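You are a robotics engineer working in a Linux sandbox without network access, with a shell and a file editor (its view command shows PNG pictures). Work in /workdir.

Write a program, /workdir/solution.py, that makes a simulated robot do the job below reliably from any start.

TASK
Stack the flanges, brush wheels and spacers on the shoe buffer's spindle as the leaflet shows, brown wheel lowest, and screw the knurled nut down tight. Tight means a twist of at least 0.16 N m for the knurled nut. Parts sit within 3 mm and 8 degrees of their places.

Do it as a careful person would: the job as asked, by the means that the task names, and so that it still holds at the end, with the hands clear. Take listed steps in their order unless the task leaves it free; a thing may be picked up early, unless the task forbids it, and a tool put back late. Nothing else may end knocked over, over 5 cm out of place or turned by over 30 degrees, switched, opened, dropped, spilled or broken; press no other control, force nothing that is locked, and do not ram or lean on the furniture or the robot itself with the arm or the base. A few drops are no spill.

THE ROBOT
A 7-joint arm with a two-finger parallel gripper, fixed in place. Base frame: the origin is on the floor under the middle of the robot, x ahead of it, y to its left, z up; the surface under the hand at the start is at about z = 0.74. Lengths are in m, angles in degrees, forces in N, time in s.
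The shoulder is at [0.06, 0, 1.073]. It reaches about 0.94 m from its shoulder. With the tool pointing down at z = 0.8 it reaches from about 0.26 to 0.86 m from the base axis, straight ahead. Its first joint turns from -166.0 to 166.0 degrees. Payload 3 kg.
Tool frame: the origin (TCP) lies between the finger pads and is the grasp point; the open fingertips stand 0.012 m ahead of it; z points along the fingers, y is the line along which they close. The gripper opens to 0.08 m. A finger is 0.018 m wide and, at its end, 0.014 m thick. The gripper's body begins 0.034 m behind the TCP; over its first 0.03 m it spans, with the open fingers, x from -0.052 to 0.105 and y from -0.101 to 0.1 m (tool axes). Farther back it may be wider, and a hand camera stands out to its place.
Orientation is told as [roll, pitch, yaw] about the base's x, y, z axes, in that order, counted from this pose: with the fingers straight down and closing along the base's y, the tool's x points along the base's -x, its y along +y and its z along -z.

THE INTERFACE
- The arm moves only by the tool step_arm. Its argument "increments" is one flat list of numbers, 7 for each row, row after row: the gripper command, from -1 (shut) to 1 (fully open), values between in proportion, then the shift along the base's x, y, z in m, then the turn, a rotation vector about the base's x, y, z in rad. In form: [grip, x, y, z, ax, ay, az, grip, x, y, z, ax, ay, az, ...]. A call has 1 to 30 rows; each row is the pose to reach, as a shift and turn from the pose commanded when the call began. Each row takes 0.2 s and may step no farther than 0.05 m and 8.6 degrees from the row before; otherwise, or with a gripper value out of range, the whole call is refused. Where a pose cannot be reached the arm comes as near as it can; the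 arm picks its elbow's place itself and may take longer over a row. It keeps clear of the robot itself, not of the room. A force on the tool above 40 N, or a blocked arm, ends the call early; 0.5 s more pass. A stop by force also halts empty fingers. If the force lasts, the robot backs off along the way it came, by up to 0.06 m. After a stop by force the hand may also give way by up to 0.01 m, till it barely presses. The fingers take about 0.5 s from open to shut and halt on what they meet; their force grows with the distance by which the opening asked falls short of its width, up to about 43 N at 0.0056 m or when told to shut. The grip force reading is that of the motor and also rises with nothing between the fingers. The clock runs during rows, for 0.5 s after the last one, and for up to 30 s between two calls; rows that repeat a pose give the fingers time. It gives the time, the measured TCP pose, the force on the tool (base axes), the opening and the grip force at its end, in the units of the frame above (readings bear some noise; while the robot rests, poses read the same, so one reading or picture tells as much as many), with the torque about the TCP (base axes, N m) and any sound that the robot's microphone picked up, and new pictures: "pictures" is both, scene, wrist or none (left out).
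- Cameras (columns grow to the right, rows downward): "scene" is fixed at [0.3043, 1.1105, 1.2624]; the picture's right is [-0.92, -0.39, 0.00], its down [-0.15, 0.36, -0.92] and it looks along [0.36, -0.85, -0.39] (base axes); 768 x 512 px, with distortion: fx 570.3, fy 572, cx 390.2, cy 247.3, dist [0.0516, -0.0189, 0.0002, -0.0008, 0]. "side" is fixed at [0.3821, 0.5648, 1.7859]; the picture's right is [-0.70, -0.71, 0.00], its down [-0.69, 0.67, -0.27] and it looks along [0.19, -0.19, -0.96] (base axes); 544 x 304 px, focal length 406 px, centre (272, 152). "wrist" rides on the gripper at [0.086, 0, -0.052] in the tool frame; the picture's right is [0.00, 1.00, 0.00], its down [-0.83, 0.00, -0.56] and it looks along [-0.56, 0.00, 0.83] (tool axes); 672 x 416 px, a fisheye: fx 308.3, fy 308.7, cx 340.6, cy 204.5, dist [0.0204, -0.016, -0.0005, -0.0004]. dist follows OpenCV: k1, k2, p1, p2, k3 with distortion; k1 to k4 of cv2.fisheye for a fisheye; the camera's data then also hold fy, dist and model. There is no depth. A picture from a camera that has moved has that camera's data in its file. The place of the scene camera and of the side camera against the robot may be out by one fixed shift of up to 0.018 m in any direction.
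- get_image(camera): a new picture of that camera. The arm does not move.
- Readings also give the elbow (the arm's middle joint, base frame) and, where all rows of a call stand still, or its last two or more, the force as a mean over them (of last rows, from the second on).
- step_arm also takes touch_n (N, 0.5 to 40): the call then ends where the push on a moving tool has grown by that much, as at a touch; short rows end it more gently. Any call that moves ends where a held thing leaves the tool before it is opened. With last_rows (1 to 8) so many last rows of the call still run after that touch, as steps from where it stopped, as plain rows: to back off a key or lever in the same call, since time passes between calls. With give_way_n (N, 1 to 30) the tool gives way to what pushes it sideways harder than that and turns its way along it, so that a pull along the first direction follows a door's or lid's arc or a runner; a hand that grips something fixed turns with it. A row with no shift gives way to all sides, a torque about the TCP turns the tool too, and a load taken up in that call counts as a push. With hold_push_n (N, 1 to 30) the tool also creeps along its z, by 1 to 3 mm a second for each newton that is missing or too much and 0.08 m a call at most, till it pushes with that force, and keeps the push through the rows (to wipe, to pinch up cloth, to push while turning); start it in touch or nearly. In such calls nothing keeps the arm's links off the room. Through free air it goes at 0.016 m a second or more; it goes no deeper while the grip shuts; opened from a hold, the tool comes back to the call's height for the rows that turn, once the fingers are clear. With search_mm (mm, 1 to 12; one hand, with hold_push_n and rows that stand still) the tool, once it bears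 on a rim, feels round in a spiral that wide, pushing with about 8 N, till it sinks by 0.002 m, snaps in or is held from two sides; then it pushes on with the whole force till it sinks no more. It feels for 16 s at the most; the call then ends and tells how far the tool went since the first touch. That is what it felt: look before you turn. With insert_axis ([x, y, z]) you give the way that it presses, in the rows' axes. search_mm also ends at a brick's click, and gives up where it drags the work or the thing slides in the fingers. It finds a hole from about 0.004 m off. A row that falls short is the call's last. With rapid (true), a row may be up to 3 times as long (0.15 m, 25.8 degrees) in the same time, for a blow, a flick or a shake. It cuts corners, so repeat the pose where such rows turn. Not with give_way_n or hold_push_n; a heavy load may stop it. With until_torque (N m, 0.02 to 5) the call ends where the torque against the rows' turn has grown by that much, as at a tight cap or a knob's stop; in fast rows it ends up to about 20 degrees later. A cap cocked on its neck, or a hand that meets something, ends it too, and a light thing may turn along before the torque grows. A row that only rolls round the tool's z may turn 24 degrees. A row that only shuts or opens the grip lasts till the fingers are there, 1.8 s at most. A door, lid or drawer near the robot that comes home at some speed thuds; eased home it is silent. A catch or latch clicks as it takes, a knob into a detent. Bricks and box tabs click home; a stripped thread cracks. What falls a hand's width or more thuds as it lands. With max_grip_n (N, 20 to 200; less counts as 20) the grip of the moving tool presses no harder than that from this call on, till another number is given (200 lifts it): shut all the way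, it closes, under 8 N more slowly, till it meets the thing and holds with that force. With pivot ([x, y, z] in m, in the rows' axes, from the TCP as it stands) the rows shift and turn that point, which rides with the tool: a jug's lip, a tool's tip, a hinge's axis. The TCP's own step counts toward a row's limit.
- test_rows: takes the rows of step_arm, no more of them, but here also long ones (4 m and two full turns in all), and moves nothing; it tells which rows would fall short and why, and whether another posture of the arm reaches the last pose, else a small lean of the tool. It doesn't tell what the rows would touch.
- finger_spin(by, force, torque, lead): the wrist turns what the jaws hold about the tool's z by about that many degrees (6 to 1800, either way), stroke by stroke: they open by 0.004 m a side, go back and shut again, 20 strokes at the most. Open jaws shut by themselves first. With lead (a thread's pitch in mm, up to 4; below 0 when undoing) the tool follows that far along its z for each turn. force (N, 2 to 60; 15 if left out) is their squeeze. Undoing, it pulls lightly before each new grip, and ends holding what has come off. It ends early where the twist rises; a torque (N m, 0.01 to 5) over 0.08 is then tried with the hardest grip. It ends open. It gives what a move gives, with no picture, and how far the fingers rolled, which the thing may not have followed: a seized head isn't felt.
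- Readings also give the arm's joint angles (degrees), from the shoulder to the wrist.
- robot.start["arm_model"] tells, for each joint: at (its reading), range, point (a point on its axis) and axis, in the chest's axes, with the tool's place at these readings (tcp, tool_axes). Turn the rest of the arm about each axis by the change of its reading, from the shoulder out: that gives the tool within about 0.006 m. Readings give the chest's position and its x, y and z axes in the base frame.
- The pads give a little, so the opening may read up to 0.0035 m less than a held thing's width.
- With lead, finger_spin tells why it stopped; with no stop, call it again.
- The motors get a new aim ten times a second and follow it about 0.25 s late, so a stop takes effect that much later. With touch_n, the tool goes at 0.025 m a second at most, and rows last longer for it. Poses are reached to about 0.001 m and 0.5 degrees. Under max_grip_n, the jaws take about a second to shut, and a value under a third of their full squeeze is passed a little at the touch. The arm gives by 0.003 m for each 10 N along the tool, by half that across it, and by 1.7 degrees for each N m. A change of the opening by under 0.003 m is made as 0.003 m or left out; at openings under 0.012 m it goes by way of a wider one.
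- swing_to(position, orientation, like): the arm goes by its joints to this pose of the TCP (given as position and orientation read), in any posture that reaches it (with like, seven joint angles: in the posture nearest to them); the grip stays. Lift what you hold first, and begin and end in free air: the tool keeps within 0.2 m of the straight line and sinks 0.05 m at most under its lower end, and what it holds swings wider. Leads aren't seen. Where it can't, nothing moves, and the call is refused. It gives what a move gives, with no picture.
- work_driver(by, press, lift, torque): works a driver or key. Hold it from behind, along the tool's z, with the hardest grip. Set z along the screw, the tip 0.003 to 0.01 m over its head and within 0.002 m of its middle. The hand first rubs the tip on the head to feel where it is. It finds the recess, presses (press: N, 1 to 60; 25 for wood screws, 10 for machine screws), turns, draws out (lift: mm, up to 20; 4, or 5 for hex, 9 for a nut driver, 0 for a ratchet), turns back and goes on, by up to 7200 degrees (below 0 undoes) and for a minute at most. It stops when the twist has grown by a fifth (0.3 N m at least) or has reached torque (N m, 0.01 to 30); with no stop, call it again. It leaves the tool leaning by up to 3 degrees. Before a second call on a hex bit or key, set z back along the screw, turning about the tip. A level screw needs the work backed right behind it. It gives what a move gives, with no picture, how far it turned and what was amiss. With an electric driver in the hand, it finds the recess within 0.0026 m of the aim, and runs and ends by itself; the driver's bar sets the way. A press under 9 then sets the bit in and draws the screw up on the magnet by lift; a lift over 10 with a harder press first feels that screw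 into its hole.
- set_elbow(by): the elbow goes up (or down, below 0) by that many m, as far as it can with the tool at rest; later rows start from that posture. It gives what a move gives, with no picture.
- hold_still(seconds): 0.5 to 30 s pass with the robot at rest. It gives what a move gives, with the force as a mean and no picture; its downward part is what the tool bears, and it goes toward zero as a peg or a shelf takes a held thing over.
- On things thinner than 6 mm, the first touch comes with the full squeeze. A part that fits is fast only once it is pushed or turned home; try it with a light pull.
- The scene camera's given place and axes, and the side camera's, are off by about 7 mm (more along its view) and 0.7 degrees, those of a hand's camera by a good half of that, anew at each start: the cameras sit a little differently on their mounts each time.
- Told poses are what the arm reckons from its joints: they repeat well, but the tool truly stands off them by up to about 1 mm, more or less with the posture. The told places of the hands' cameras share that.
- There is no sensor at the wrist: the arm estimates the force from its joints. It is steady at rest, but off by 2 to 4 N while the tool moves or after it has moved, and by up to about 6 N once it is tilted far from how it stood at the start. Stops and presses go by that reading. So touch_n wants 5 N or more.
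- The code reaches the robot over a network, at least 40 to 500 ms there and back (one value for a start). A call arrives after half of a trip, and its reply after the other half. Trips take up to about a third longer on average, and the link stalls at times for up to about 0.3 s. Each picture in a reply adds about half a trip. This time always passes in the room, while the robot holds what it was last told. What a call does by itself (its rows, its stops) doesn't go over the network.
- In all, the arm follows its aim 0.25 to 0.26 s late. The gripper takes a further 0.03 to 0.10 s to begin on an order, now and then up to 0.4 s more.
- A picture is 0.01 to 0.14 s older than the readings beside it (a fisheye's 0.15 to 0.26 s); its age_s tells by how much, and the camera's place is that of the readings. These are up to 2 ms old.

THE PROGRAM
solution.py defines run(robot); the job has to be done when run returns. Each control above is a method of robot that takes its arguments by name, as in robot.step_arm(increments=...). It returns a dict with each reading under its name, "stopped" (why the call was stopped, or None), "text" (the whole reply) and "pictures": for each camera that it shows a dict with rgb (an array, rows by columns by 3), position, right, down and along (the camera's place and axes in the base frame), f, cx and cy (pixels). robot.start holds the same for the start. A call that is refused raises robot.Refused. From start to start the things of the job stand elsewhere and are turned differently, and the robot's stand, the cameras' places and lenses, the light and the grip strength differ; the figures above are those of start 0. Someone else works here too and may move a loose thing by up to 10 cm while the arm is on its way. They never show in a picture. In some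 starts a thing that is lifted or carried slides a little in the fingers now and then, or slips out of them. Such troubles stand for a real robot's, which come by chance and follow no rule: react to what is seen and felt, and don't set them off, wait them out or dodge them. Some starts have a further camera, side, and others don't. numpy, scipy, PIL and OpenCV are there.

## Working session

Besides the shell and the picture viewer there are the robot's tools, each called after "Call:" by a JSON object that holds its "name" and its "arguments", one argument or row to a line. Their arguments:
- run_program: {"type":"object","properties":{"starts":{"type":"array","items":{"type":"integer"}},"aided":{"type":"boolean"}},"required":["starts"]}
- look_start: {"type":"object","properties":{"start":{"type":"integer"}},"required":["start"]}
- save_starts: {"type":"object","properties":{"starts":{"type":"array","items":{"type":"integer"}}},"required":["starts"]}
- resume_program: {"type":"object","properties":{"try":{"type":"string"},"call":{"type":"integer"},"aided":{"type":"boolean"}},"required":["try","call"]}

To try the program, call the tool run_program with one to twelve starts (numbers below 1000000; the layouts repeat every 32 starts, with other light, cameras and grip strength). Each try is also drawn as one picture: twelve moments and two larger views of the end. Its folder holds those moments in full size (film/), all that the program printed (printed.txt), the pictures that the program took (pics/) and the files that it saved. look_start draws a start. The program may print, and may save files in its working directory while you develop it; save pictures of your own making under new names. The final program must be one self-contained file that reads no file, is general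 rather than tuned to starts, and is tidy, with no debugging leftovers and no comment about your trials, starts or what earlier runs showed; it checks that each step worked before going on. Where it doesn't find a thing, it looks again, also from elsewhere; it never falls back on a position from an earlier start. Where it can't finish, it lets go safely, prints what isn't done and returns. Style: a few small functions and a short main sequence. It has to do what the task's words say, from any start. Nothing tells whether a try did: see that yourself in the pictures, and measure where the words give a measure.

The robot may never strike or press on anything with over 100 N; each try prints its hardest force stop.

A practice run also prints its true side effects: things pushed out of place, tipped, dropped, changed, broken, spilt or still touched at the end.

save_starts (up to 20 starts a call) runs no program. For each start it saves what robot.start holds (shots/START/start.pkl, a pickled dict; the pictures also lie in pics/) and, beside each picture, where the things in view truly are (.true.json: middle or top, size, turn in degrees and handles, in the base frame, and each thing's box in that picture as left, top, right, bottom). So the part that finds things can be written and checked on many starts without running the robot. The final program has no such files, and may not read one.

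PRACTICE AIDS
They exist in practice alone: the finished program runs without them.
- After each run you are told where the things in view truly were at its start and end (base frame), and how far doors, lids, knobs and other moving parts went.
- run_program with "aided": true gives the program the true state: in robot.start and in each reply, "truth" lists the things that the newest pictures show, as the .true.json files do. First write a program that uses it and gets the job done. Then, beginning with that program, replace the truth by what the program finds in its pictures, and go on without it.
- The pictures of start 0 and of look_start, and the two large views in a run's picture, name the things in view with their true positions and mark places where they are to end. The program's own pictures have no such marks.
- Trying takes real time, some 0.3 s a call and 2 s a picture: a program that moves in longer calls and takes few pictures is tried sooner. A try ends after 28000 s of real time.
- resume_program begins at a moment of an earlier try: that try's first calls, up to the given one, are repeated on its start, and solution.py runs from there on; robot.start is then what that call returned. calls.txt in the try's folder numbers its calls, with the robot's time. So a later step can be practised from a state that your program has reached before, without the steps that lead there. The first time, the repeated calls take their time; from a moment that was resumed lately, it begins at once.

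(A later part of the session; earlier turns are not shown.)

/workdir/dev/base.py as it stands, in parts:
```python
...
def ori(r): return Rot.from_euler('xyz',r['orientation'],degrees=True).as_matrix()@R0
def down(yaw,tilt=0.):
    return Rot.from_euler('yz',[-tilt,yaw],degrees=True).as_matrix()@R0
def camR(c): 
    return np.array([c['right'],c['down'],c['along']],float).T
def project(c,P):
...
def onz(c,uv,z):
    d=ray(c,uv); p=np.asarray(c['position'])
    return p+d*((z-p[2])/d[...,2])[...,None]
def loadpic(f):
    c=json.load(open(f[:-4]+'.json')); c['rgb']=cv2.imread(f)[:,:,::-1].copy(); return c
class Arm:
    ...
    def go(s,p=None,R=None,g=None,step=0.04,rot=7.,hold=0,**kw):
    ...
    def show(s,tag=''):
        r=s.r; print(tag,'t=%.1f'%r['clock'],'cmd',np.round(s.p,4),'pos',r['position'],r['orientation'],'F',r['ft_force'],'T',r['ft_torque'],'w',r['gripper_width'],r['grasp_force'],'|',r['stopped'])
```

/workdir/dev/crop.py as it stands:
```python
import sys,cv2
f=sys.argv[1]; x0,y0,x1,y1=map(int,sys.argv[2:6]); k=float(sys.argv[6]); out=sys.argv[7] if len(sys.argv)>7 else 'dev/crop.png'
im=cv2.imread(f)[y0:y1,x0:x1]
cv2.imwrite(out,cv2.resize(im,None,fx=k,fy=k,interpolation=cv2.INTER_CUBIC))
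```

View /workdir/runs/004_start0/film.png

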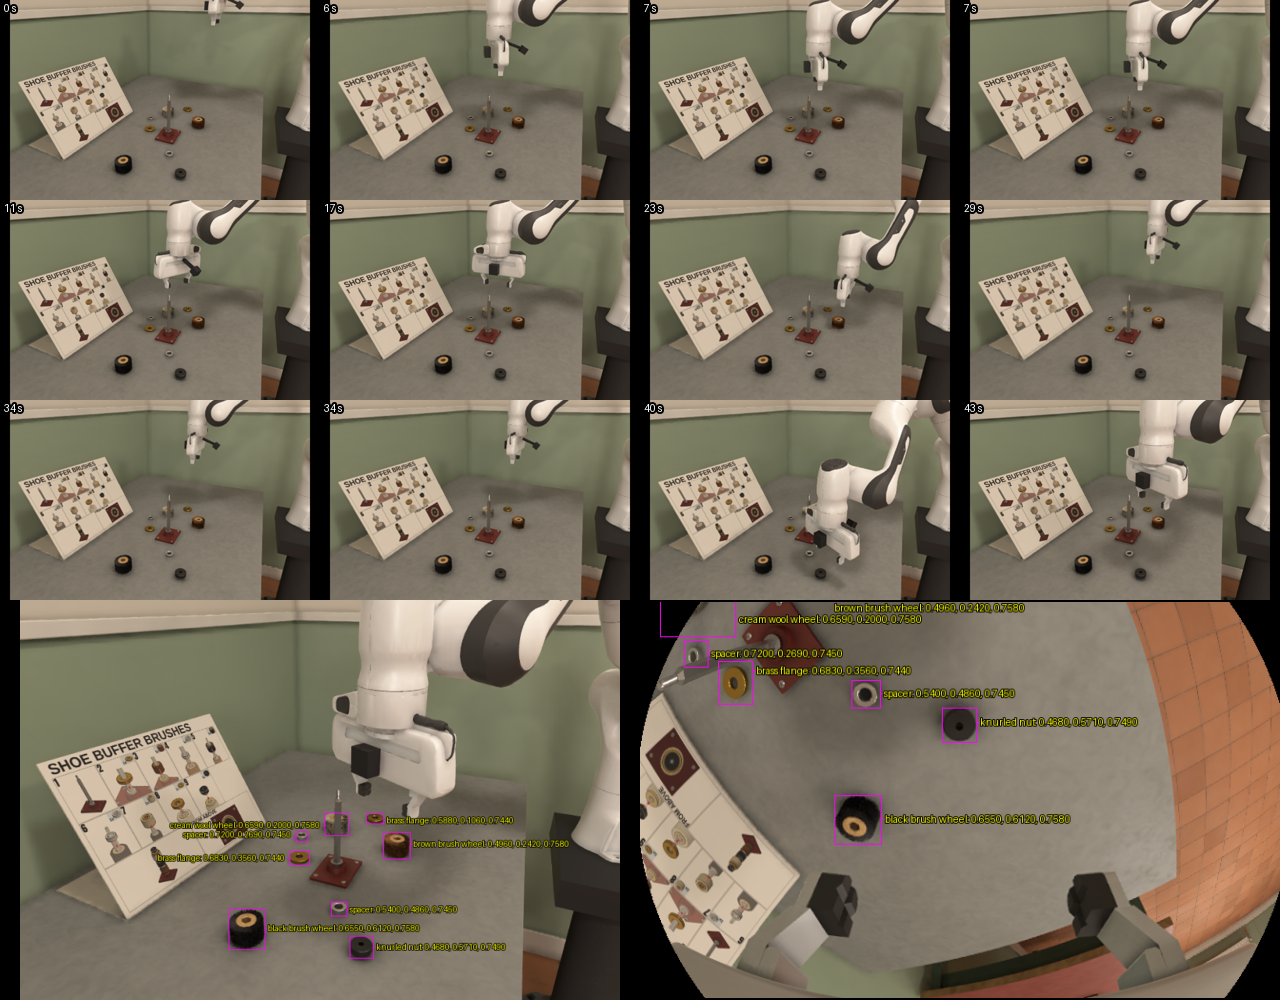

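```bash
cd /workdir; cat > dev/tile.py <<'E'
import sys,cv2,numpy as np
out=sys.argv[1]; cols=int(sys.argv[2]); k=float(sys.argv[3]); fs=sys.argv[4:]
box=None
if ',' in fs[0]: box=list(map(int,fs[0].split(','))); fs=fs[1:]
ims=[]
for f in fs:
    im=cv2.imread(f)
    if box: im=im[box[1]:box[3],box[0]:box[2]]
    im=cv2.resize(im,None,fx=k,fy=k,interpolation=cv2.INTER_CUBIC if k>1 else cv2.INTER_AREA)
    cv2.putText(im,f.split('/')[-1][:-4],(3,14),0,0.5,(0,255,255),1); ims.append(im)
h=max(i.shape[0] for i in ims); w=max(i.shape[1] for i in ims)
ims=[cv2.copyMakeBorder(i,0,h-i.shape[0],0,w-i.shape[1],0) for i in ims]
while len(ims)%cols: ims.append(ims[0]*0)
cv2.imwrite(out,np.vstack([np.hstack(ims[r:r+cols]) for r in range(0,len(ims),cols)]))
E
p=runs/004_start0/pics; python3 dev/tile.py dev/t.png 3 1 $p/00{1,4,6,8}_wrist.png $p/0{13,14,19,20,27}_wrist.png
```

```text
(no output)
```

View /workdir/dev/t.png

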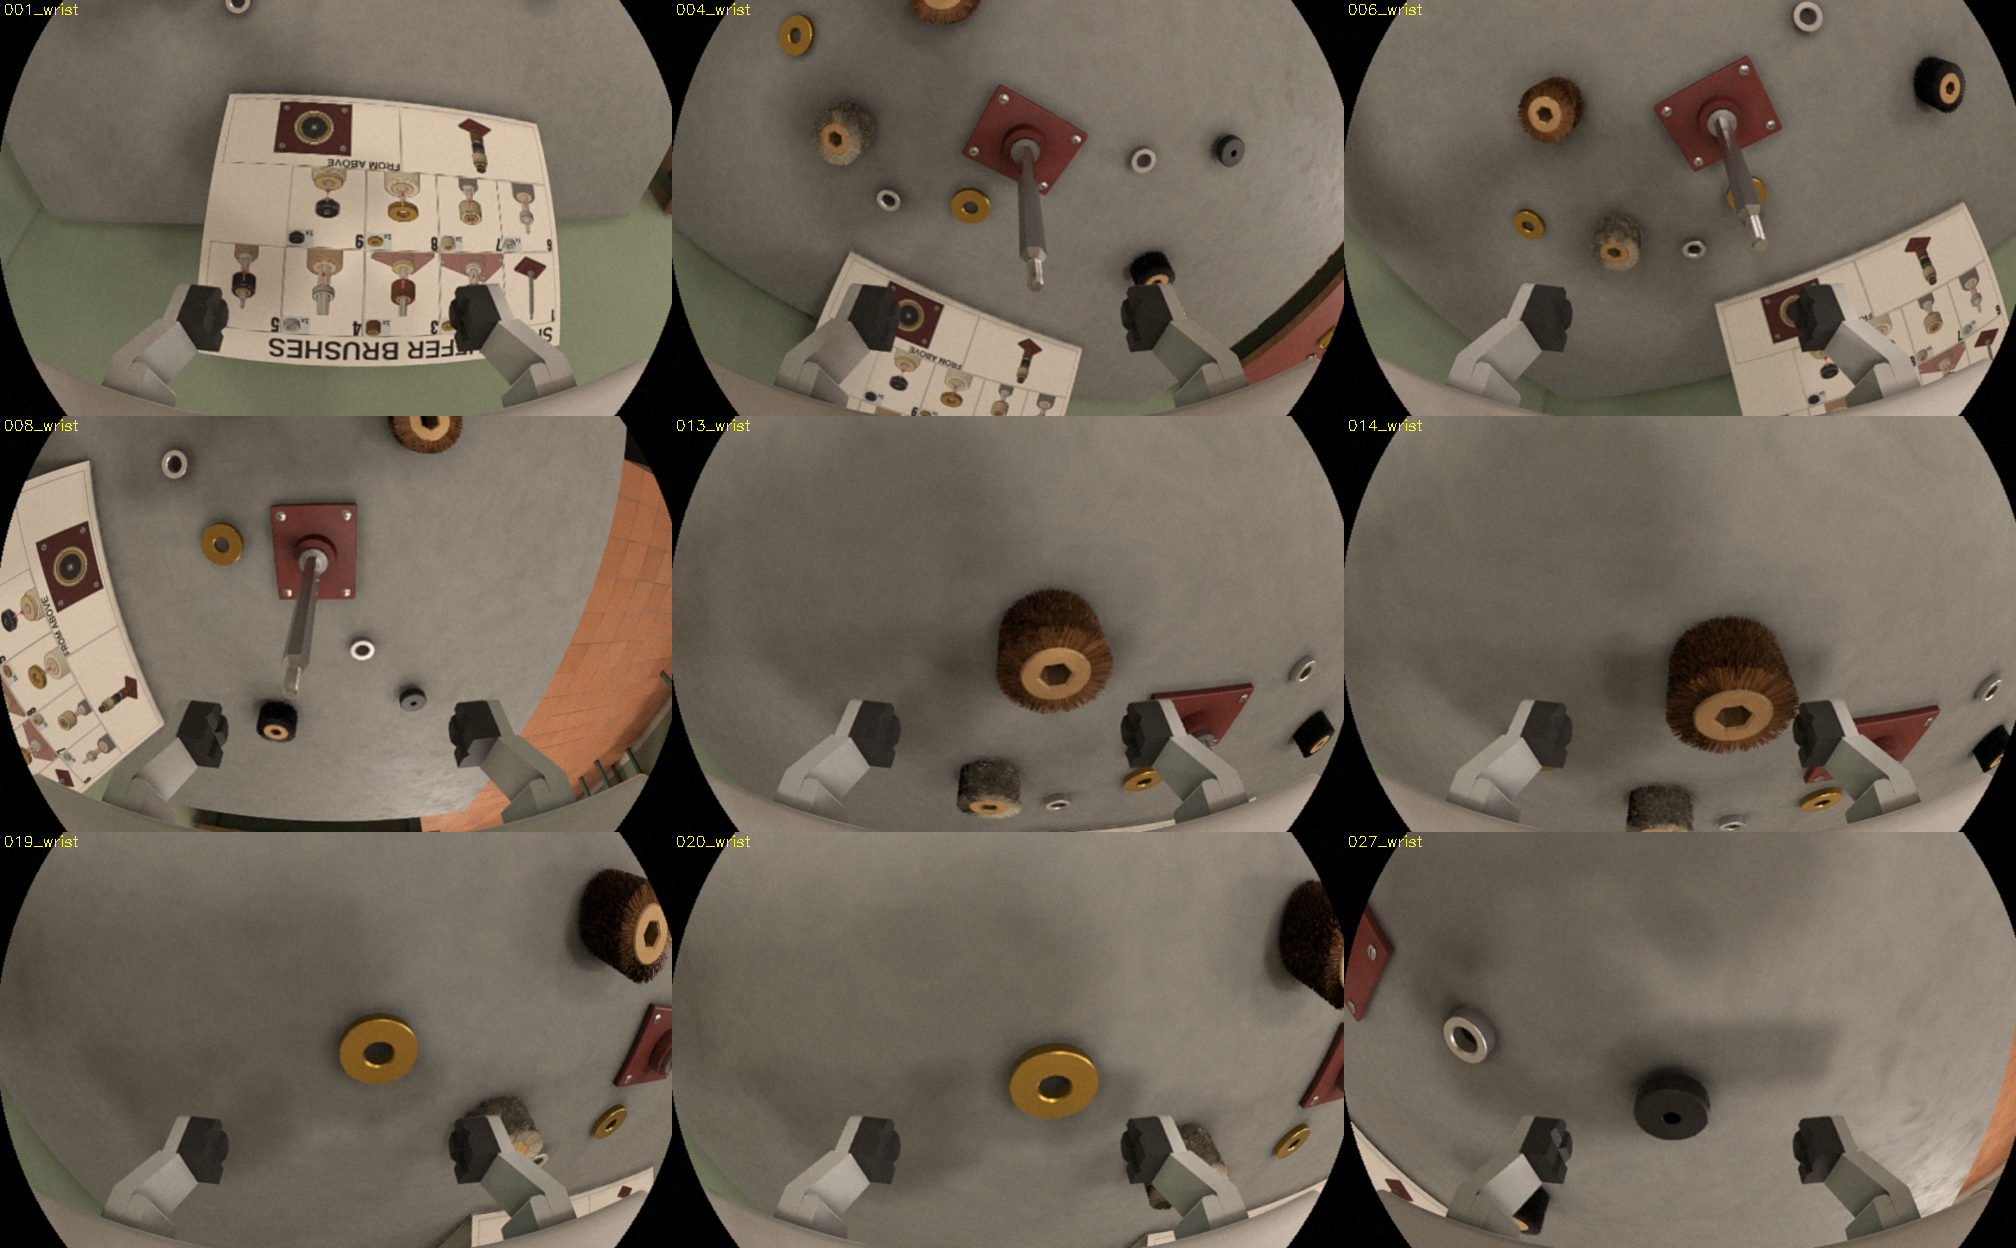

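```bash
cd /workdir; p=runs/004_start0/pics; python3 dev/crop.py $p/004_wrist.png 280 70 440 310 4 dev/a.png; python3 dev/crop.py $p/006_wrist.png 300 40 460 280 4 dev/b.png; python3 dev/crop.py $p/008_wrist.png 230 70 390 310 4 dev/c.png; python3 dev/tile.py dev/t.png 3 1 dev/a.png dev/b.png dev/c.png; python3 - <<'E'
import cv2,numpy as np
im=cv2.imread('/workdir/runs/004_start0/pics/008_wrist.png')[265:375]
im=np.hstack([im[:,140:250],im[:,430:540]])
im=(255*(im/255.)**0.5).astype(np.uint8)
cv2.imwrite('/workdir/dev/pad.png',cv2.resize(im,None,fx=5,fy=5,interpolation=cv2.INTER_CUBIC))
E
```

```text
(no output)
```

View /workdir/dev/t.png

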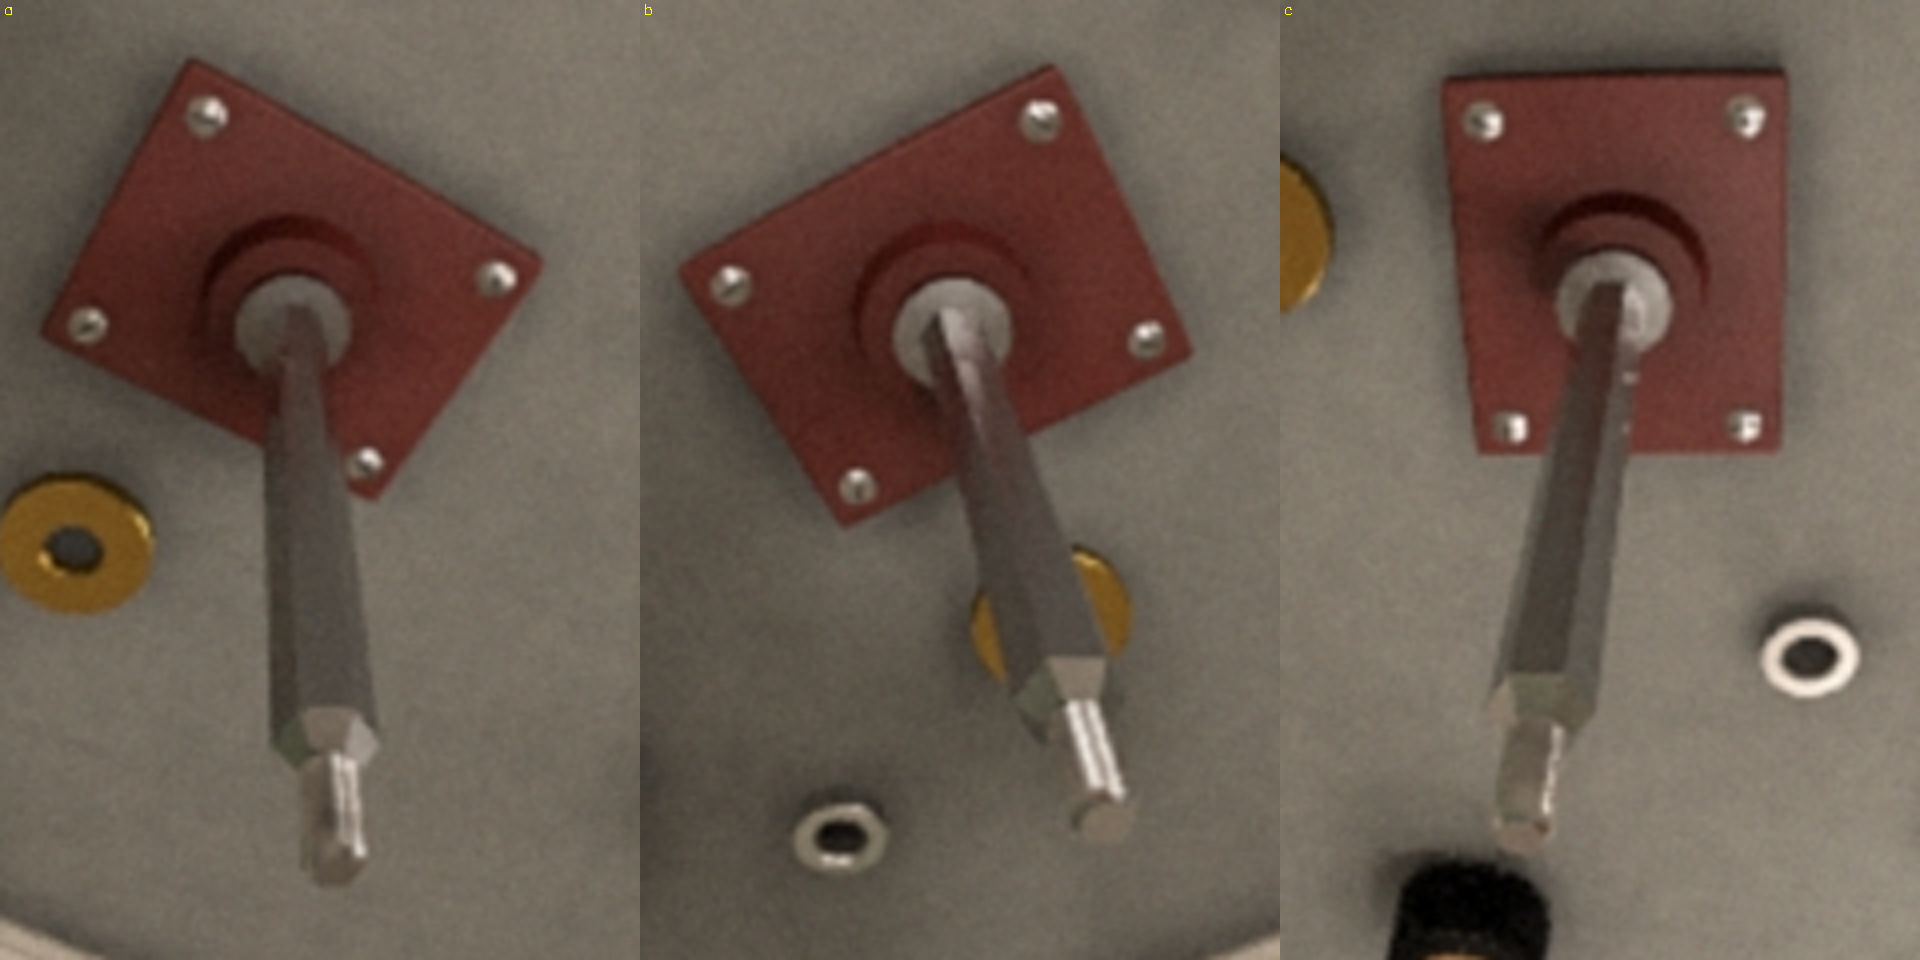

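View /workdir/dev/pad.png

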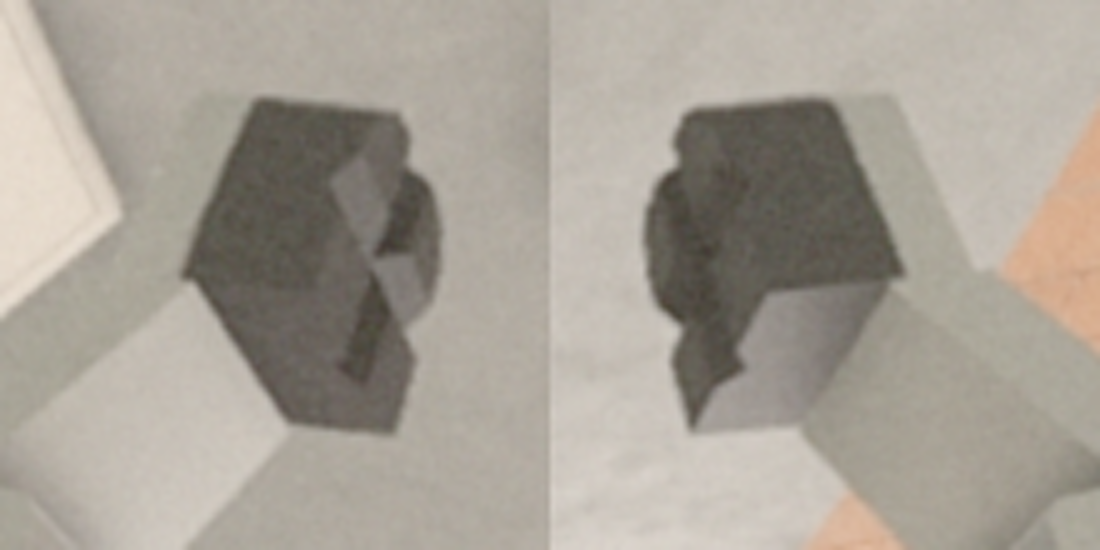

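```bash
cd /workdir; python3 - <<'E'
import pickle,numpy as np,json
for i in [0,1,11,27,28]:
    s=pickle.load(open(f'shots/{i}/start.pkl','rb')); m=s['arm_model']; P=np.array(m['point'])
    print(i,m['at'],m['range'][3],m['range'][6],P[0],np.linalg.norm(P[3]-P[1]),np.linalg.norm(P[4]-P[3]),np.linalg.norm(P[6]-np.array(m['tcp'])),np.linalg.norm(P[4]-np.array(m['tcp'])))
import sys; sys.path.insert(0,'dev')
from base import *
for i in range(8):
    s=pickle.load(open(f'shots/{i}/start.pkl','rb')); c=s['pictures']['wrist']; R=ori(s)
    print(np.round(R.T@(c['position']-np.array(s['position'])),4), np.round((R.T@camR(c)).T.ravel(),3), c['cx'],c['cy'],c['dist'])
E
cat > dev/ba0.py <<'E'
import sys; sys.path.insert(0,'dev')
from base import *
from scipy.optimize import least_squares
P='runs/004_start0/pics/'
cs=[loadpic(P+n+'_wrist.png') for n in ['004','006','008']]
off=[(280,70),(300,40),(230,70)]
def px(i,x,y): return np.array([(x-640*i+.5)/4-.5+off[i][0],(y+.5)/4-.5+off[i][1]])
# screws (--,-+,++,+-), tip
obs=[[(206,115),(496,279),(365,464),(87,324),(335,860)],[(731,285),(1040,119),(1146,339),(857,487),(1102,818)],[(1745,117),(1745,427),(1510,428),(1483,121),(1524,826)]]
def cam(c,x):
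    R=camR(c); d=dict(c); R2=R@Rot.from_rotvec(x[3:6]).as_matrix()
    d['position']=np.array(c['position'])+R@x[:3]; d['right'],d['down'],d['along']=R2.T; return d
def res(x):
    a,b=x[9:11]; c_,s_=np.cos(x[8]),np.sin(x[8])
    pts=[[x[6]+c_*i*a-s_*j*b,x[7]+s_*i*a+c_*j*b,0.747] for i,j in [(-1,-1),(-1,1),(1,1),(1,-1)]]+[[x[6],x[7],x[11]]]
    r=[(project(cam(c,x),pts)-np.array([px(i,*o) for o in obs[i]])).ravel() for i,c in enumerate(cs)]
    return np.concatenate(r+[x[:3]/0.004*.3,x[3:6]/0.007*.3])
x=least_squares(res,[0]*6+[.586,.365,0,.027,.037,.92]).x
print(np.round(x,4),np.round(res(x),2))
for i,pt in [(0,[(192,60),(542,263),(375,500),(42,330)]),(2,[(1443,80),(1786,73),(1781,452),(1479,454)])]:
    print(np.round(onz(cam(cs[i],x),[px(i,*p) for p in pt],0.746)-[x[6],x[7],0],4))
c=cam(cs[0],x)
for z in np.arange(0.89,0.915,0.002): print(round(z,3),np.round(1000*(onz(c,[px(0,*p) for p in [(272,748),(305,708),(358,707),(378,743),(305,762),(360,760)]],z)-[x[6],x[7],0])[:,:2],1).tolist())
for z in np.arange(0.756,0.77,0.002): print(round(z,3),np.round(1000*(onz(c,[px(0,*p) for p in [(235,328),(292,275),(350,328)]],z)-[x[6],x[7],0])[:,:2],1).tolist())
E
python3 dev/ba0.py
```

```text
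0 [5.66, -21.71, 1.67, 126.08, 0.67, 75.58, 7.08] [6.0, 174.0] [-209.0, 119.0] [0.06 0.   0.  ] 0.32659984690749627 0.39278928193116475 0.10000009999994999 0.22490591366169094
1 [65.02, -5.2, 0.68, 113.0, 0.09, 72.18, 65.7] [6.0, 174.0] [-209.0, 119.0] [0.06 0.   0.  ] 0.3266112980287118 0.3927855139895055 0.1 0.22496117442794433
11 [-55.51, -29.65, -3.47, 129.3, -1.66, 80.23, -58.28] [6.0, 174.0] [-209.0, 119.0] [0.06 0.   0.  ] 0.3266199167227865 0.3927516008878895 0.1000001999998 0.22484914943134654
27 [-106.11, -24.95, -3.26, 123.94, -1.4, 80.95, -108.85] [6.0, 174.0] [-209.0, 119.0] [0.06 0.   0.  ] 0.3266354083684131 0.39275647671298813 0.10000004999998748 0.22498179926385156
28 [55.9, -29.9, 34.27, 132.83, 17.04, 73.3, 81.39] [6.0, 174.0] [-209.0, 119.0] [0.06 0.   0.  ] 0.32656334760655553 0.39282431187491434 0.09999999999999999 0.2249213418064191
[ 0.0864  0.0009 -0.0527] [-0.     1.     0.001 -0.827  0.    -0.562 -0.562 -0.001  0.827] 340.6 204.5 [ 0.0204 -0.016  -0.0005 -0.0004]
[ 0.0862  0.0009 -0.0528] [-0.001  1.    -0.    -0.827 -0.001 -0.562 -0.562 -0.     0.827] 340.6 204.5 [ 0.0204 -0.016  -0.0005 -0.0004]
[ 0.0861  0.001  -0.0527] [-0.001  1.     0.001 -0.827 -0.    -0.562 -0.562 -0.002  0.827] 340.6 204.5 [ 0.0204 -0.016  -0.0005 -0.0004]
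[ 0.0864  0.0009 -0.0528] [-0.001  1.     0.    -0.828 -0.001 -0.561 -0.561 -0.001  0.828] 340.6 204.5 [ 0.0204 -0.016  -0.0005 -0.0004]
[ 0.0863  0.001  -0.0522] [ 0.     1.    -0.002 -0.827 -0.001 -0.563 -0.563  0.002  0.827] 340.6 204.5 [ 0.0204 -0.016  -0.0005 -0.0004]
[ 0.0862  0.0009 -0.0527] [ 0.     1.     0.002 -0.828  0.001 -0.561 -0.561 -0.001  0.828] 340.6 204.5 [ 0.0204 -0.016  -0.0005 -0.0004]
[ 0.0861  0.0007 -0.053 ] [-0.001  1.     0.    -0.827 -0.001 -0.562 -0.562 -0.001  0.827] 340.6 204.5 [ 0.0204 -0.016  -0.0005 -0.0004]
[ 0.0861  0.001  -0.0527] [-0.001  1.    -0.    -0.827 -0.001 -0.562 -0.562  0.     0.827] 340.6 204.5 [ 0.0204 -0.016  -0.0005 -0.0004]
[ 1.000e-04  1.600e-03  2.000e-04 -6.300e-03  5.000e-04  2.300e-03
  5.894e-01  3.709e-01  1.300e-03  3.040e-02  4.060e-02  9.242e-01] [-0.21  0.2  -0.1   0.15 -0.2   0.12  0.03  0.32 -0.23  0.61 -0.08  0.28
  0.16  0.25  0.52  0.44  0.07 -0.13 -0.35 -1.17  0.24 -0.55 -0.23 -0.66
 -0.02 -0.39  0.   -0.1   0.43  0.71  0.01  0.12  0.01 -0.27  0.02  0.1 ]
[[-0.0403 -0.0496  0.746 ]
 [-0.0399  0.0484  0.746 ]
 [ 0.0387  0.0495  0.746 ]
 [ 0.0375 -0.0499  0.746 ]]
[[ 0.0393 -0.0506  0.746 ]
 [-0.0394 -0.0504  0.746 ]
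 [-0.0402  0.0493  0.746 ]
 [ 0.0396  0.0493  0.746 ]]
0.89 [[14.4, 0.1], [4.9, 0.2], [0.9, 7.0], [5.6, 13.7], [14.5, 6.0], [10.0, 13.2]]
0.892 [[12.8, -0.9], [3.5, -0.8], [-0.5, 5.9], [4.1, 12.5], [12.8, 5.0], [8.4, 12.0]]
0.894 [[11.1, -1.9], [2.0, -1.8], [-1.9, 4.8], [2.6, 11.3], [11.2, 3.9], [6.9, 10.9]]
0.896 [[9.5, -2.9], [0.5, -2.8], [-3.4, 3.7], [1.1, 10.1], [9.6, 2.8], [5.3, 9.7]]
0.898 [[7.9, -3.9], [-1.0, -3.8], [-4.8, 2.6], [-0.4, 8.9], [8.0, 1.7], [3.7, 8.5]]
0.9 [[6.3, -4.9], [-2.5, -4.8], [-6.2, 1.5], [-1.9, 7.7], [6.3, 0.6], [2.2, 7.3]]
0.902 [[4.7, -5.9], [-4.0, -5.8], [-7.6, 0.4], [-3.3, 6.5], [4.7, -0.4], [0.6, 6.1]]
0.904 [[3.0, -6.9], [-5.4, -6.7], [-9.0, -0.7], [-4.8, 5.3], [3.1, -1.5], [-0.9, 4.9]]
0.906 [[1.4, -7.8], [-6.9, -7.7], [-10.5, -1.8], [-6.3, 4.1], [1.5, -2.6], [-2.5, 3.8]]
0.908 [[-0.2, -8.8], [-8.4, -8.7], [-11.9, -2.9], [-7.8, 3.0], [-0.1, -3.7], [-4.0, 2.6]]
0.91 [[-1.8, -9.8], [-9.9, -9.7], [-13.3, -3.9], [-9.3, 1.8], [-1.8, -4.8], [-5.6, 1.4]]
0.912 [[-3.4, -10.8], [-11.4, -10.7], [-14.7, -5.0], [-10.8, 0.6], [-3.4, -5.8], [-7.1, 0.2]]
0.914 [[-5.1, -11.8], [-12.8, -11.7], [-16.2, -6.1], [-12.3, -0.6], [-5.0, -6.9], [-8.7, -1.0]]
0.756 [[9.7, -10.1], [-8.9, -5.2], [-4.1, 13.8]]
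0.758 [[8.9, -10.5], [-9.5, -5.7], [-4.8, 13.2]]
0.76 [[8.1, -10.9], [-10.1, -6.1], [-5.4, 12.6]]
0.762 [[7.3, -11.4], [-10.8, -6.6], [-6.1, 12.0]]
0.764 [[6.5, -11.8], [-11.4, -7.1], [-6.8, 11.4]]
0.766 [[5.7, -12.2], [-12.1, -7.5], [-7.5, 10.8]]
0.768 [[5.0, -12.6], [-12.7, -8.0], [-8.2, 10.2]]
0.77 [[4.2, -13.1], [-13.4, -8.5], [-8.9, 9.6]]
```

```bash
cd /workdir; cat > dev/e2.py <<'E'
def run(robot):
    a=Arm(robot)
    S=np.array([0.5894,0.3709,0.])
    print(robot.test_rows(increments=[1,0.30,0.34,-0.12,0,0,0]))
    a.go(S+[0,0,1.0],down(30),hold=1,pictures='wrist'); a.show('sp')
    for k in range(3):
        a.go(a.p+(S+[0,0,1.0]-a.r['position']),hold=1); a.show('corr')
    for yaw in [30,-30,-60,0,60,120]:
        a.go(S+[0,0,0.975],down(yaw),hold=1,pictures='wrist'); a.show('sp')
        a.go(S+[0,0,0.94],down(yaw),hold=1,pictures='wrist'); a.show('sp')
    for yaw in [60,0]:
        a.go(S+[0,0,0.95],down(yaw),g=0.4)
        a.go(S+[0,0,0.895],down(yaw),hold=2,touch_n=8,pictures='wrist'); a.show('around')
        a.go(g=-1,hold=5,max_grip_n=20,pictures='wrist'); a.show('gripped')
        a.go(g=0.4,hold=2); a.show('open')
        a.go(S+[0,0,0.95])
    a.go(g=-1,hold=3,pictures='wrist'); a.show('shut')
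    a.go(S+[0,0,0.925],touch_n=5,step=0.002); a.show('tip'); print(a.r['text'])
    a.go(hold=2); a.show('rest')
    a.go(a.p+[0,0,0.03],hold=2); a.show('up')
    a.go([0.588,0.106,1.0],down(0),g=1)
    a.go([0.588,0.106,0.80],hold=1,pictures='wrist'); a.show('flange')
    a.go([0.588,0.106,0.76],g=0.5,hold=1,pictures='wrist'); a.show('flange')
    a.go([0.588,0.106,0.745],touch_n=5,step=0.002); a.show('table'); print(a.r['text'])
    a.go(hold=2); a.show('rest')
    for k in range(4):
        a.go(a.p+[0,0,0.0005],hold=2); a.show('up')
    a.go(g=-1,hold=5,max_grip_n=200,pictures='wrist'); a.show('gripped')
    a.go([0.588,0.106,0.96],hold=1,pictures='wrist'); a.show('lifted')
    a.go(S+[0,0,0.95],down(30),hold=1,pictures='both'); a.show('over')
    a.go(S+[0,0,0.92],touch_n=6,pictures='wrist'); a.show('in')
    a.go(S+[0,0,0.895],touch_n=6,pictures='wrist'); a.show('in')
    a.go(S+[0,0,0.885],touch_n=6,step=0.002,pictures='both'); a.show('in')
    a.go(a.p+[0,0,0.002],hold=1); a.show('back')
    a.go(g=0.4,hold=4,pictures='both'); a.show('released'); print(a.r['text']); print(a.r['truth'])
    a.go(S+[0,0,0.98],hold=1,pictures='both'); print(a.r['truth'])
E
cat dev/base.py dev/e2.py > solution.py
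```

```text
(no output)
```

Call:
{"name": "run_program", "arguments": {
  "starts": [0],
  "aided": true
}}

```text
start 0: the program ran to its end; ended at 90 s after 49 calls; force stops 0; side effects: none; picture: runs/005_start0/film.png
truly, at the start (base frame, m): brass flange middle [0.683, 0.356, 0.744], turned -142.0 degrees; brown brush wheel middle [0.496, 0.242, 0.758], turned -110.0 degrees; spacer middle [0.54, 0.486, 0.745], turned 33.0 degrees; black brush wheel middle [0.655, 0.612, 0.758], turned -154.0 degrees; spacer middle [0.72, 0.269, 0.745], turned 180.0 degrees; cream wool wheel middle [0.659, 0.2, 0.758], turned -70.0 degrees; brass flange middle [0.588, 0.106, 0.744], turned 89.0 degrees; knurled nut middle [0.468, 0.571, 0.749], turned -178.0 degrees
truly, at the end (base frame, m): brass flange middle [0.683, 0.356, 0.744], turned -142.0 degrees; brown brush wheel middle [0.496, 0.242, 0.758], turned -110.0 degrees; spacer middle [0.54, 0.486, 0.745], turned 33.0 degrees; black brush wheel middle [0.655, 0.612, 0.758], turned -154.0 degrees; spacer middle [0.72, 0.269, 0.745], turned 180.0 degrees; cream wool wheel middle [0.659, 0.2, 0.758], turned -70.0 degrees; brass flange middle [0.59, 0.37, 0.77], turned 118.0 degrees; knurled nut middle [0.468, 0.571, 0.749], turned -178.0 degrees; leaflet middle [0.947, 0.442, 0.873], turned -95.0 degrees
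042, 0.042, 0.008], 'yaw': -142.0, 'tilt': 0, 'foot_top_z': [0.74, 0.748]}, {'name': 'brown brush wheel', 'centre': [0.496, 0.242, 0.758], 'size': [0.056, 0.057, 0.036], 'yaw': -110.0, 'tilt': 0, 'foot_top_z': [0.74, 0.776]}, {'name': 'spacer', 'centre': [0.54, 0.486, 0.745], 'size': [0.027, 0.027, 0.01], 'yaw': 33.0, 'tilt': 0, 'foot_top_z': [0.74, 0.75]}, {'name': 'black brush wheel', 'centre': [0.655, 0.612, 0.758], 'size': [0.056, 0.057, 0.036], 'yaw': -154.0, 'tilt': 0, 'foot_top_z': [0.74, 0.776]}, {'name': 'spacer', 'centre': [0.72, 0.269, 0.745], 'size': [0.027, 0.027, 0.01], 'yaw': 180.0, 'tilt': 0, 'foot_top_z': [0.74, 0.75]}, {'name': 'cream wool wheel', 'centre': [0.659, 0.2, 0.758], 'size': [0.056, 0.057, 0.036], 'yaw': -70.0, 'tilt': 0, 'foot_top_z': [0.74, 0.776]}, {'name': 'brass flange', 'centre': [0.59, 0.37, 0.77], 'size': [0.042, 0.042, 0.008], 'yaw': 118.0, 'tilt': 0, 'foot_top_z': [0.766, 0.774]}, {'name': 'knurled nut', 'centre': [0.468, 0.571, 0.749], 'size': [0.035, 0.035, 0.019], 'yaw': -178.0, 'tilt': 0, 'foot_top_z': [0.74, 0.759]}, {'name': 'leaflet', 'centre': [0.947, 0.442, 0.873], 'size': [0.42, 0.193, 0.265], 'yaw': -95.0, 'tilt': 0, 'foot_top_z': [0.74, 1.005]}]
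[{'name': 'brass flange', 'centre': [0.683, 0.356, 0.744], 'size': [0.042, 0.042, 0.008], 'yaw': -142.0, 'tilt': 0, 'foot_top_z': [0.74, 0.748]}, {'name': 'brown brush wheel', 'centre': [0.496, 0.242, 0.758], 'size': [0.056, 0.057, 0.036], 'yaw': -110.0, 'tilt': 0, 'foot_top_z': [0.74, 0.776]}, {'name': 'spacer', 'centre': [0.54, 0.486, 0.745], 'size': [0.027, 0.027, 0.01], 'yaw': 33.0, 'tilt': 0, 'foot_top_z': [0.74, 0.75]}, {'name': 'black brush wheel', 'centre': [0.655, 0.612, 0.758], 'size': [0.056, 0.057, 0.036], 'yaw': -154.0, 'tilt': 0, 'foot_top_z': [0.74, 0.776]}, {'name': 'spacer', 'centre': [0.72, 0.269, 0.745], 'size': [0.027, 0.027, 0.01], 'yaw': 180.0, 'tilt': 0, 'foot_top_z': [0.74, 0.75]}, {'name': 'cream wool wheel', 'centre': [0.659, 0.2, 0.758], 'size': [0.056, 0.057, 0.036], 'yaw': -70.0, 'tilt': 0, 'foot_top_z': [0.74, 0.776]}, {'name': 'brass flange', 'centre': [0.59, 0.37, 0.77], 'size': [0.042, 0.042, 0.008], 'yaw': 118.0, 'tilt': 0, 'foot_top_z': [0.766, 0.774]}, {'name': 'knurled nut', 'centre': [0.468, 0.571, 0.749], 'size': [0.035, 0.035, 0.019], 'yaw': -178.0, 'tilt': 0, 'foot_top_z': [0.74, 0.759]}, {'name': 'leaflet', 'centre': [0.947, 0.442, 0.873], 'size': [0.42, 0.193, 0.265], 'yaw': -95.0, 'tilt': 0, 'foot_top_z': [0.74, 1.005]}]
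```

```bash
cd /workdir; cut -c1-260 runs/005_start0/printed.txt | grep -v "^chest\|^elbow\|^ft_\|^posi\|^orien\|^grip.*:\|^grasp\|^\[{"; ls runs/005_start0/pics | grep png | tr '\n' ' '
```

```text
{'stopped': None, 'text': 'would fall short: row 1 (row 1: the arm is stretched; short by 0.065 m and 0.0 degrees; no clear posture reaches the last pose from here)', 'would fall short': 'row 1 (row 1: the arm is stretched; short by 0.065 m and 0.0 degrees; no
sp t=3.0 cmd [0.5894 0.3709 1.    ] pos [0.5894, 0.3715, 0.9999] [0.0, -0.1, 29.9] F [0.4, 0.4, -0.9] T [-0.06, -0.1, -0.22] w 0.08 0.1 | None
corr t=4.1 cmd [0.5894 0.3703 1.0001] pos [0.5895, 0.3712, 1.0] [0.0, -0.1, 29.8] F [0.5, 0.5, -0.9] T [-0.08, -0.1, -0.22] w 0.08 0.1 | None
corr t=5.1 cmd [0.5893 0.37   1.0001] pos [0.5889, 0.3698, 1.0] [0.0, -0.1, 29.8] F [0.3, 0.2, -0.5] T [0.08, -0.04, -0.29] w 0.08 0.1 | None
corr t=6.1 cmd [0.5898 0.3711 1.0001] pos [0.5895, 0.3712, 0.9998] [0.0, -0.1, 29.8] F [-0.9, -0.8, -0.5] T [0.03, -0.07, -0.22] w 0.08 0.0 | None
sp t=7.0 cmd [0.5894 0.3709 0.975 ] pos [0.5893, 0.371, 0.975] [0.0, -0.1, 29.8] F [-0.6, 0.3, -1.2] T [0.09, -0.02, -0.18] w 0.08 0.0 | None
sp t=8.1 cmd [0.5894 0.3709 0.94  ] pos [0.5886, 0.3705, 0.94] [0.0, -0.1, 29.8] F [0.1, 0.2, 0.0] T [-0.01, -0.11, -0.1] w 0.08 0.0 | None
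sp t=10.8 cmd [0.5894 0.3709 0.975 ] pos [0.5894, 0.3707, 0.9749] [0.0, 0.1, -30.1] F [0.0, 0.6, -0.1] T [0.04, -0.1, -0.21] w 0.08 0.0 | None
sp t=11.8 cmd [0.5894 0.3709 0.94  ] pos [0.5896, 0.3708, 0.94] [0.0, 0.1, -30.0] F [0.5, 1.1, 1.0] T [-0.07, 0.09, -0.13] w 0.08 0.1 | None
sp t=13.7 cmd [0.5894 0.3709 0.975 ] pos [0.5896, 0.3708, 0.9754] [0.2, 0.1, -59.9] F [-0.6, 0.4, -1.0] T [-0.07, -0.02, -0.34] w 0.08 0.1 | None
sp t=14.7 cmd [0.5894 0.3709 0.94  ] pos [0.5888, 0.3707, 0.9399] [0.2, 0.1, -59.9] F [1.0, -0.4, -0.7] T [0.06, 0.23, -0.31] w 0.08 0.1 | None
sp t=17.4 cmd [0.5894 0.3709 0.975 ] pos [0.5895, 0.3708, 0.9753] [0.2, -0.1, -0.1] F [-0.9, -0.1, -2.2] T [0.04, -0.11, -0.17] w 0.08 0.0 | None
sp t=18.4 cmd [0.5894 0.3709 0.94  ] pos [0.5893, 0.3709, 0.9401] [0.2, -0.1, -0.2] F [-0.2, 0.5, 0.9] T [-0.05, -0.08, -0.11] w 0.08 0.0 | None
sp t=21.1 cmd [0.5894 0.3709 0.975 ] pos [0.5893, 0.3707, 0.9757] [0.1, -0.2, 60.0] F [1.3, -0.9, -0.6] T [0.06, 0.27, -0.24] w 0.08 0.0 | None
sp t=22.1 cmd [0.5894 0.3709 0.94  ] pos [0.5886, 0.3707, 0.9402] [0.1, -0.2, 59.9] F [0.7, 0.7, -0.1] T [-0.04, -0.04, -0.17] w 0.08 0.1 | None
sp t=24.8 cmd [0.5894 0.3709 0.975 ] pos [0.5893, 0.371, 0.9748] [-0.1, 0.0, 120.0] F [0.0, -0.6, -1.5] T [0.08, -0.22, -0.42] w 0.08 0.0 | None
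sp t=25.9 cmd [0.5894 0.3709 0.94  ] pos [0.5888, 0.3704, 0.9398] [-0.1, 0.0, 119.9] F [0.3, 0.1, -0.2] T [0.01, 0.13, -0.17] w 0.08 0.0 | None
around t=31.5 cmd [0.5894 0.3709 0.895 ] pos [0.5891, 0.3709, 0.8948] [0.1, -0.3, 60.1] F [-0.9, -1.8, 0.1] T [0.14, 0.0, -0.16] w 0.0561 0.0 | None
gripped t=35.5 cmd [0.5894 0.3709 0.895 ] pos [0.5895, 0.3706, 0.8948] [0.0, -0.3, 60.0] F [-1.1, -1.2, 0.0] T [-0.07, 0.01, -0.04] w 0.013 21.3 | None
open t=37.0 cmd [0.5894 0.3709 0.895 ] pos [0.5895, 0.3706, 0.8948] [0.0, -0.3, 60.0] F [-1.3, -1.3, -0.3] T [0.0, -0.06, -0.01] w 0.0558 0.1 | None
around t=43.6 cmd [0.5894 0.3709 0.895 ] pos [0.5892, 0.3707, 0.8949] [0.1, 0.2, 0.1] F [1.1, -0.9, 1.0] T [0.1, 0.04, -0.07] w 0.0558 0.0 | None
gripped t=47.6 cmd [0.5894 0.3709 0.895 ] pos [0.5892, 0.3708, 0.8949] [0.1, 0.2, 0.1] F [1.3, -1.3, 0.9] T [0.09, 0.11, -0.12] w 0.013 21.6 | None
open t=49.1 cmd [0.5894 0.3709 0.895 ] pos [0.5892, 0.3708, 0.8949] [0.1, 0.2, 0.0] F [1.3, -1.1, 0.9] T [0.07, 0.08, -0.1] w 0.0555 0.1 | None
shut t=54.0 cmd [0.5894 0.3709 0.95  ] pos [0.5893, 0.3705, 0.9503] [0.1, 0.1, 0.0] F [2.1, -0.6, -0.9] T [0.07, 0.31, -0.13] w 0.0 0.0 | None
tip t=56.4 cmd [0.589  0.3706 0.9382] pos [0.589, 0.3706, 0.9382] [0.1, 0.1, 0.0] F [0.1, -1.6, 3.1] T [0.1, 0.15, -0.1] w 0.0 0.2 | stopped in row 8: the force on the tool changed by as much as was asked; the commanded pose now lies on the row's line, as far 
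clock: 56.4
joint angles: [26.4, 25.4, 9.5, 104.2, -5.0, 50.9, 38.2]
joints allow a turn about the tool's z of: [90.0, -270.0]
stopped in row 8: the force on the tool changed by as much as was asked; the commanded pose now lies on the row's line, as far along as the tool got
rest t=57.5 cmd [0.589  0.3706 0.9382] pos [0.589, 0.3707, 0.9382] [0.1, 0.1, 0.0] F [0.5, -1.0, 2.6] T [0.13, 0.15, -0.1] w 0.0 0.0 | None
up t=58.7 cmd [0.589  0.3706 0.9682] pos [0.5892, 0.371, 0.9684] [0.1, 0.1, 0.0] F [-0.3, -0.5, 0.1] T [0.1, 0.04, -0.28] w 0.0 0.1 | None
flange t=64.0 cmd [0.588 0.106 0.8  ] pos [0.5885, 0.106, 0.8] [0.0, 0.0, 0.1] F [1.5, 0.2, 0.0] T [-0.1, 0.15, -0.27] w 0.0797 0.0 | None
flange t=65.1 cmd [0.588 0.106 0.76 ] pos [0.5883, 0.107, 0.7603] [0.1, -0.1, 0.1] F [-0.5, 0.1, 0.6] T [-0.13, -0.13, -0.01] w 0.0635 0.1 | None
table t=67.1 cmd [0.5888 0.1061 0.7526] pos [0.5888, 0.1061, 0.7526] [0.1, -0.1, 0.1] F [-0.6, -0.1, 1.4] T [-0.1, -0.06, -0.03] w 0.0598 0.1 | stopped in row 7: the force on the tool changed by as much as was asked; the commanded pose now lies on the row's li
clock: 67.1
joint angles: [10.2, 33.3, 1.0, 126.8, -1.4, 19.8, 12.2]
joints allow a turn about the tool's z of: [150.0, -260.0]
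stopped in row 7: the force on the tool changed by as much as was asked; the commanded pose now lies on the row's line, as far along as the tool got
rest t=68.3 cmd [0.5888 0.1061 0.7526] pos [0.5888, 0.1061, 0.7526] [0.1, -0.1, 0.1] F [-0.6, -0.1, 1.1] T [-0.08, -0.06, -0.03] w 0.0598 0.1 | None
up t=69.5 cmd [0.5888 0.1061 0.7531] pos [0.5888, 0.1061, 0.7526] [0.1, -0.1, 0.1] F [-0.6, -0.1, 1.1] T [-0.08, -0.06, -0.04] w 0.0598 0.1 | None
up t=70.7 cmd [0.5888 0.1061 0.7536] pos [0.5885, 0.1061, 0.7534] [0.1, -0.1, 0.1] F [-0.3, 0.6, -0.4] T [-0.04, 0.18, -0.16] w 0.0598 0.1 | None
up t=71.9 cmd [0.5888 0.1061 0.7541] pos [0.5886, 0.1061, 0.7534] [0.1, -0.1, 0.1] F [-0.3, 0.7, -0.5] T [-0.04, 0.18, -0.17] w 0.0598 0.1 | None
up t=73.1 cmd [0.5888 0.1061 0.7546] pos [0.5888, 0.1062, 0.7544] [0.1, -0.1, 0.1] F [-0.1, 0.3, -0.3] T [0.13, 0.08, -0.18] w 0.0598 0.1 | None
gripped t=75.2 cmd [0.5888 0.1061 0.7546] pos [0.5888, 0.1062, 0.7544] [0.1, -0.1, 0.1] F [0.0, 0.4, -0.2] T [0.13, 0.06, -0.18] w 0.0418 43.1 | None
lifted t=77.3 cmd [0.588 0.106 0.96 ] pos [0.5867, 0.1063, 0.9601] [0.1, -0.1, 0.1] F [2.1, 1.0, -0.5] T [-0.13, -0.14, -0.45] w 0.0418 43.1 | None
over t=79.7 cmd [0.5894 0.3709 0.95  ] pos [0.5889, 0.3714, 0.9492] [-0.3, 0.0, 29.8] F [0.3, 0.4, -1.2] T [-0.13, 0.04, -0.16] w 0.0418 43.3 | None
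in t=81.6 cmd [0.5894 0.3709 0.92  ] pos [0.5881, 0.3716, 0.9199] [-0.3, 0.0, 29.8] F [0.4, 0.7, -0.5] T [0.17, 0.09, 0.01] w 0.0418 43.6 | None
in t=83.2 cmd [0.5894 0.3709 0.895 ] pos [0.5899, 0.3709, 0.8954] [-0.3, -0.2, 29.8] F [2.8, 1.1, 2.2] T [0.17, 0.01, 0.11] w 0.0418 42.9 | None
in t=84.8 cmd [0.5898 0.371  0.8917] pos [0.5898, 0.371, 0.8917] [-0.3, 0.0, 29.8] F [1.1, -1.2, 1.7] T [0.09, 0.1, -0.28] w 0.0418 43.4 | stopped in row 5: the force on the tool changed by as much as was asked; the commanded pose now lies on the row's line, a
back t=86.0 cmd [0.5898 0.371  0.8937] pos [0.5896, 0.3711, 0.8929] [-0.3, -0.1, 29.7] F [4.9, -1.0, -2.3] T [0.14, 0.23, -0.31] w 0.0418 42.6 | None
released t=88.0 cmd [0.5898 0.371  0.8937] pos [0.5896, 0.3711, 0.8926] [-0.3, 0.0, 29.8] F [1.1, -1.8, 0.1] T [0.34, 0.1, -0.35] w 0.0558 0.1 | None
clock: 88.0
mean force: [1.07, -1.96, 0.03]
joint angles: [24.1, 29.8, 12.0, 104.9, -8.6, 46.1, 10.7]
joints allow a turn about the tool's z of: [140.0, -240.0]
heard: thud
000_scene.png 000_side.png 000_wrist.png 002_wrist.png 007_wrist.png 008_wrist.png 009_wrist.png 011_wrist.png 012_wrist.png 013_wrist.png 014_wrist.png 016_wrist.png 017_wrist.png 018_wrist.png 019_wrist.png 021_wrist.png 023_wrist.png 025_wrist.png 030_wrist.png 032_wrist.png 036_wrist.png 043_wrist.png 044_wrist.png 053_wrist.png 054_wrist.png 055_scene.png 055_wrist.png 056_wrist.png 057_wrist.png 058_scene.png 058_wrist.png 060_scene.png 060_wrist.png 061_scene.png 061_wrist.png 
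```

```bash
cd /workdir; p=runs/005_start0/pics; python3 dev/tile.py dev/t.png 3 1 $p/0{08,36,44,53,55,56,57,60,61}_wrist.png; grep -h "fall short" runs/005_start0/printed.txt | cut -c1-700
```

```text
{'stopped': None, 'text': 'would fall short: row 1 (row 1: the arm is stretched; short by 0.065 m and 0.0 degrees; no clear posture reaches the last pose from here)', 'would fall short': 'row 1 (row 1: the arm is stretched; short by 0.065 m and 0.0 degrees; no clear posture reaches the last pose from here)', 'truth': [{'name': 'brass flange', 'centre': [0.683, 0.356, 0.744], 'size': [0.042, 0.042, 0.008], 'yaw': -142.0, 'tilt': 0, 'foot_top_z': [0.74, 0.748]}, {'name': 'brown brush wheel', 'centre': [0.496, 0.242, 0.758], 'size': [0.056, 0.057, 0.036], 'yaw': -110.0, 'tilt': 0, 'foot_top_z': [0.74, 0.776]}, {'name': 'spacer', 'centre': [0.54, 0.486, 0.745], 'size': [0.027, 0.027, 0.01], 'yaw
```

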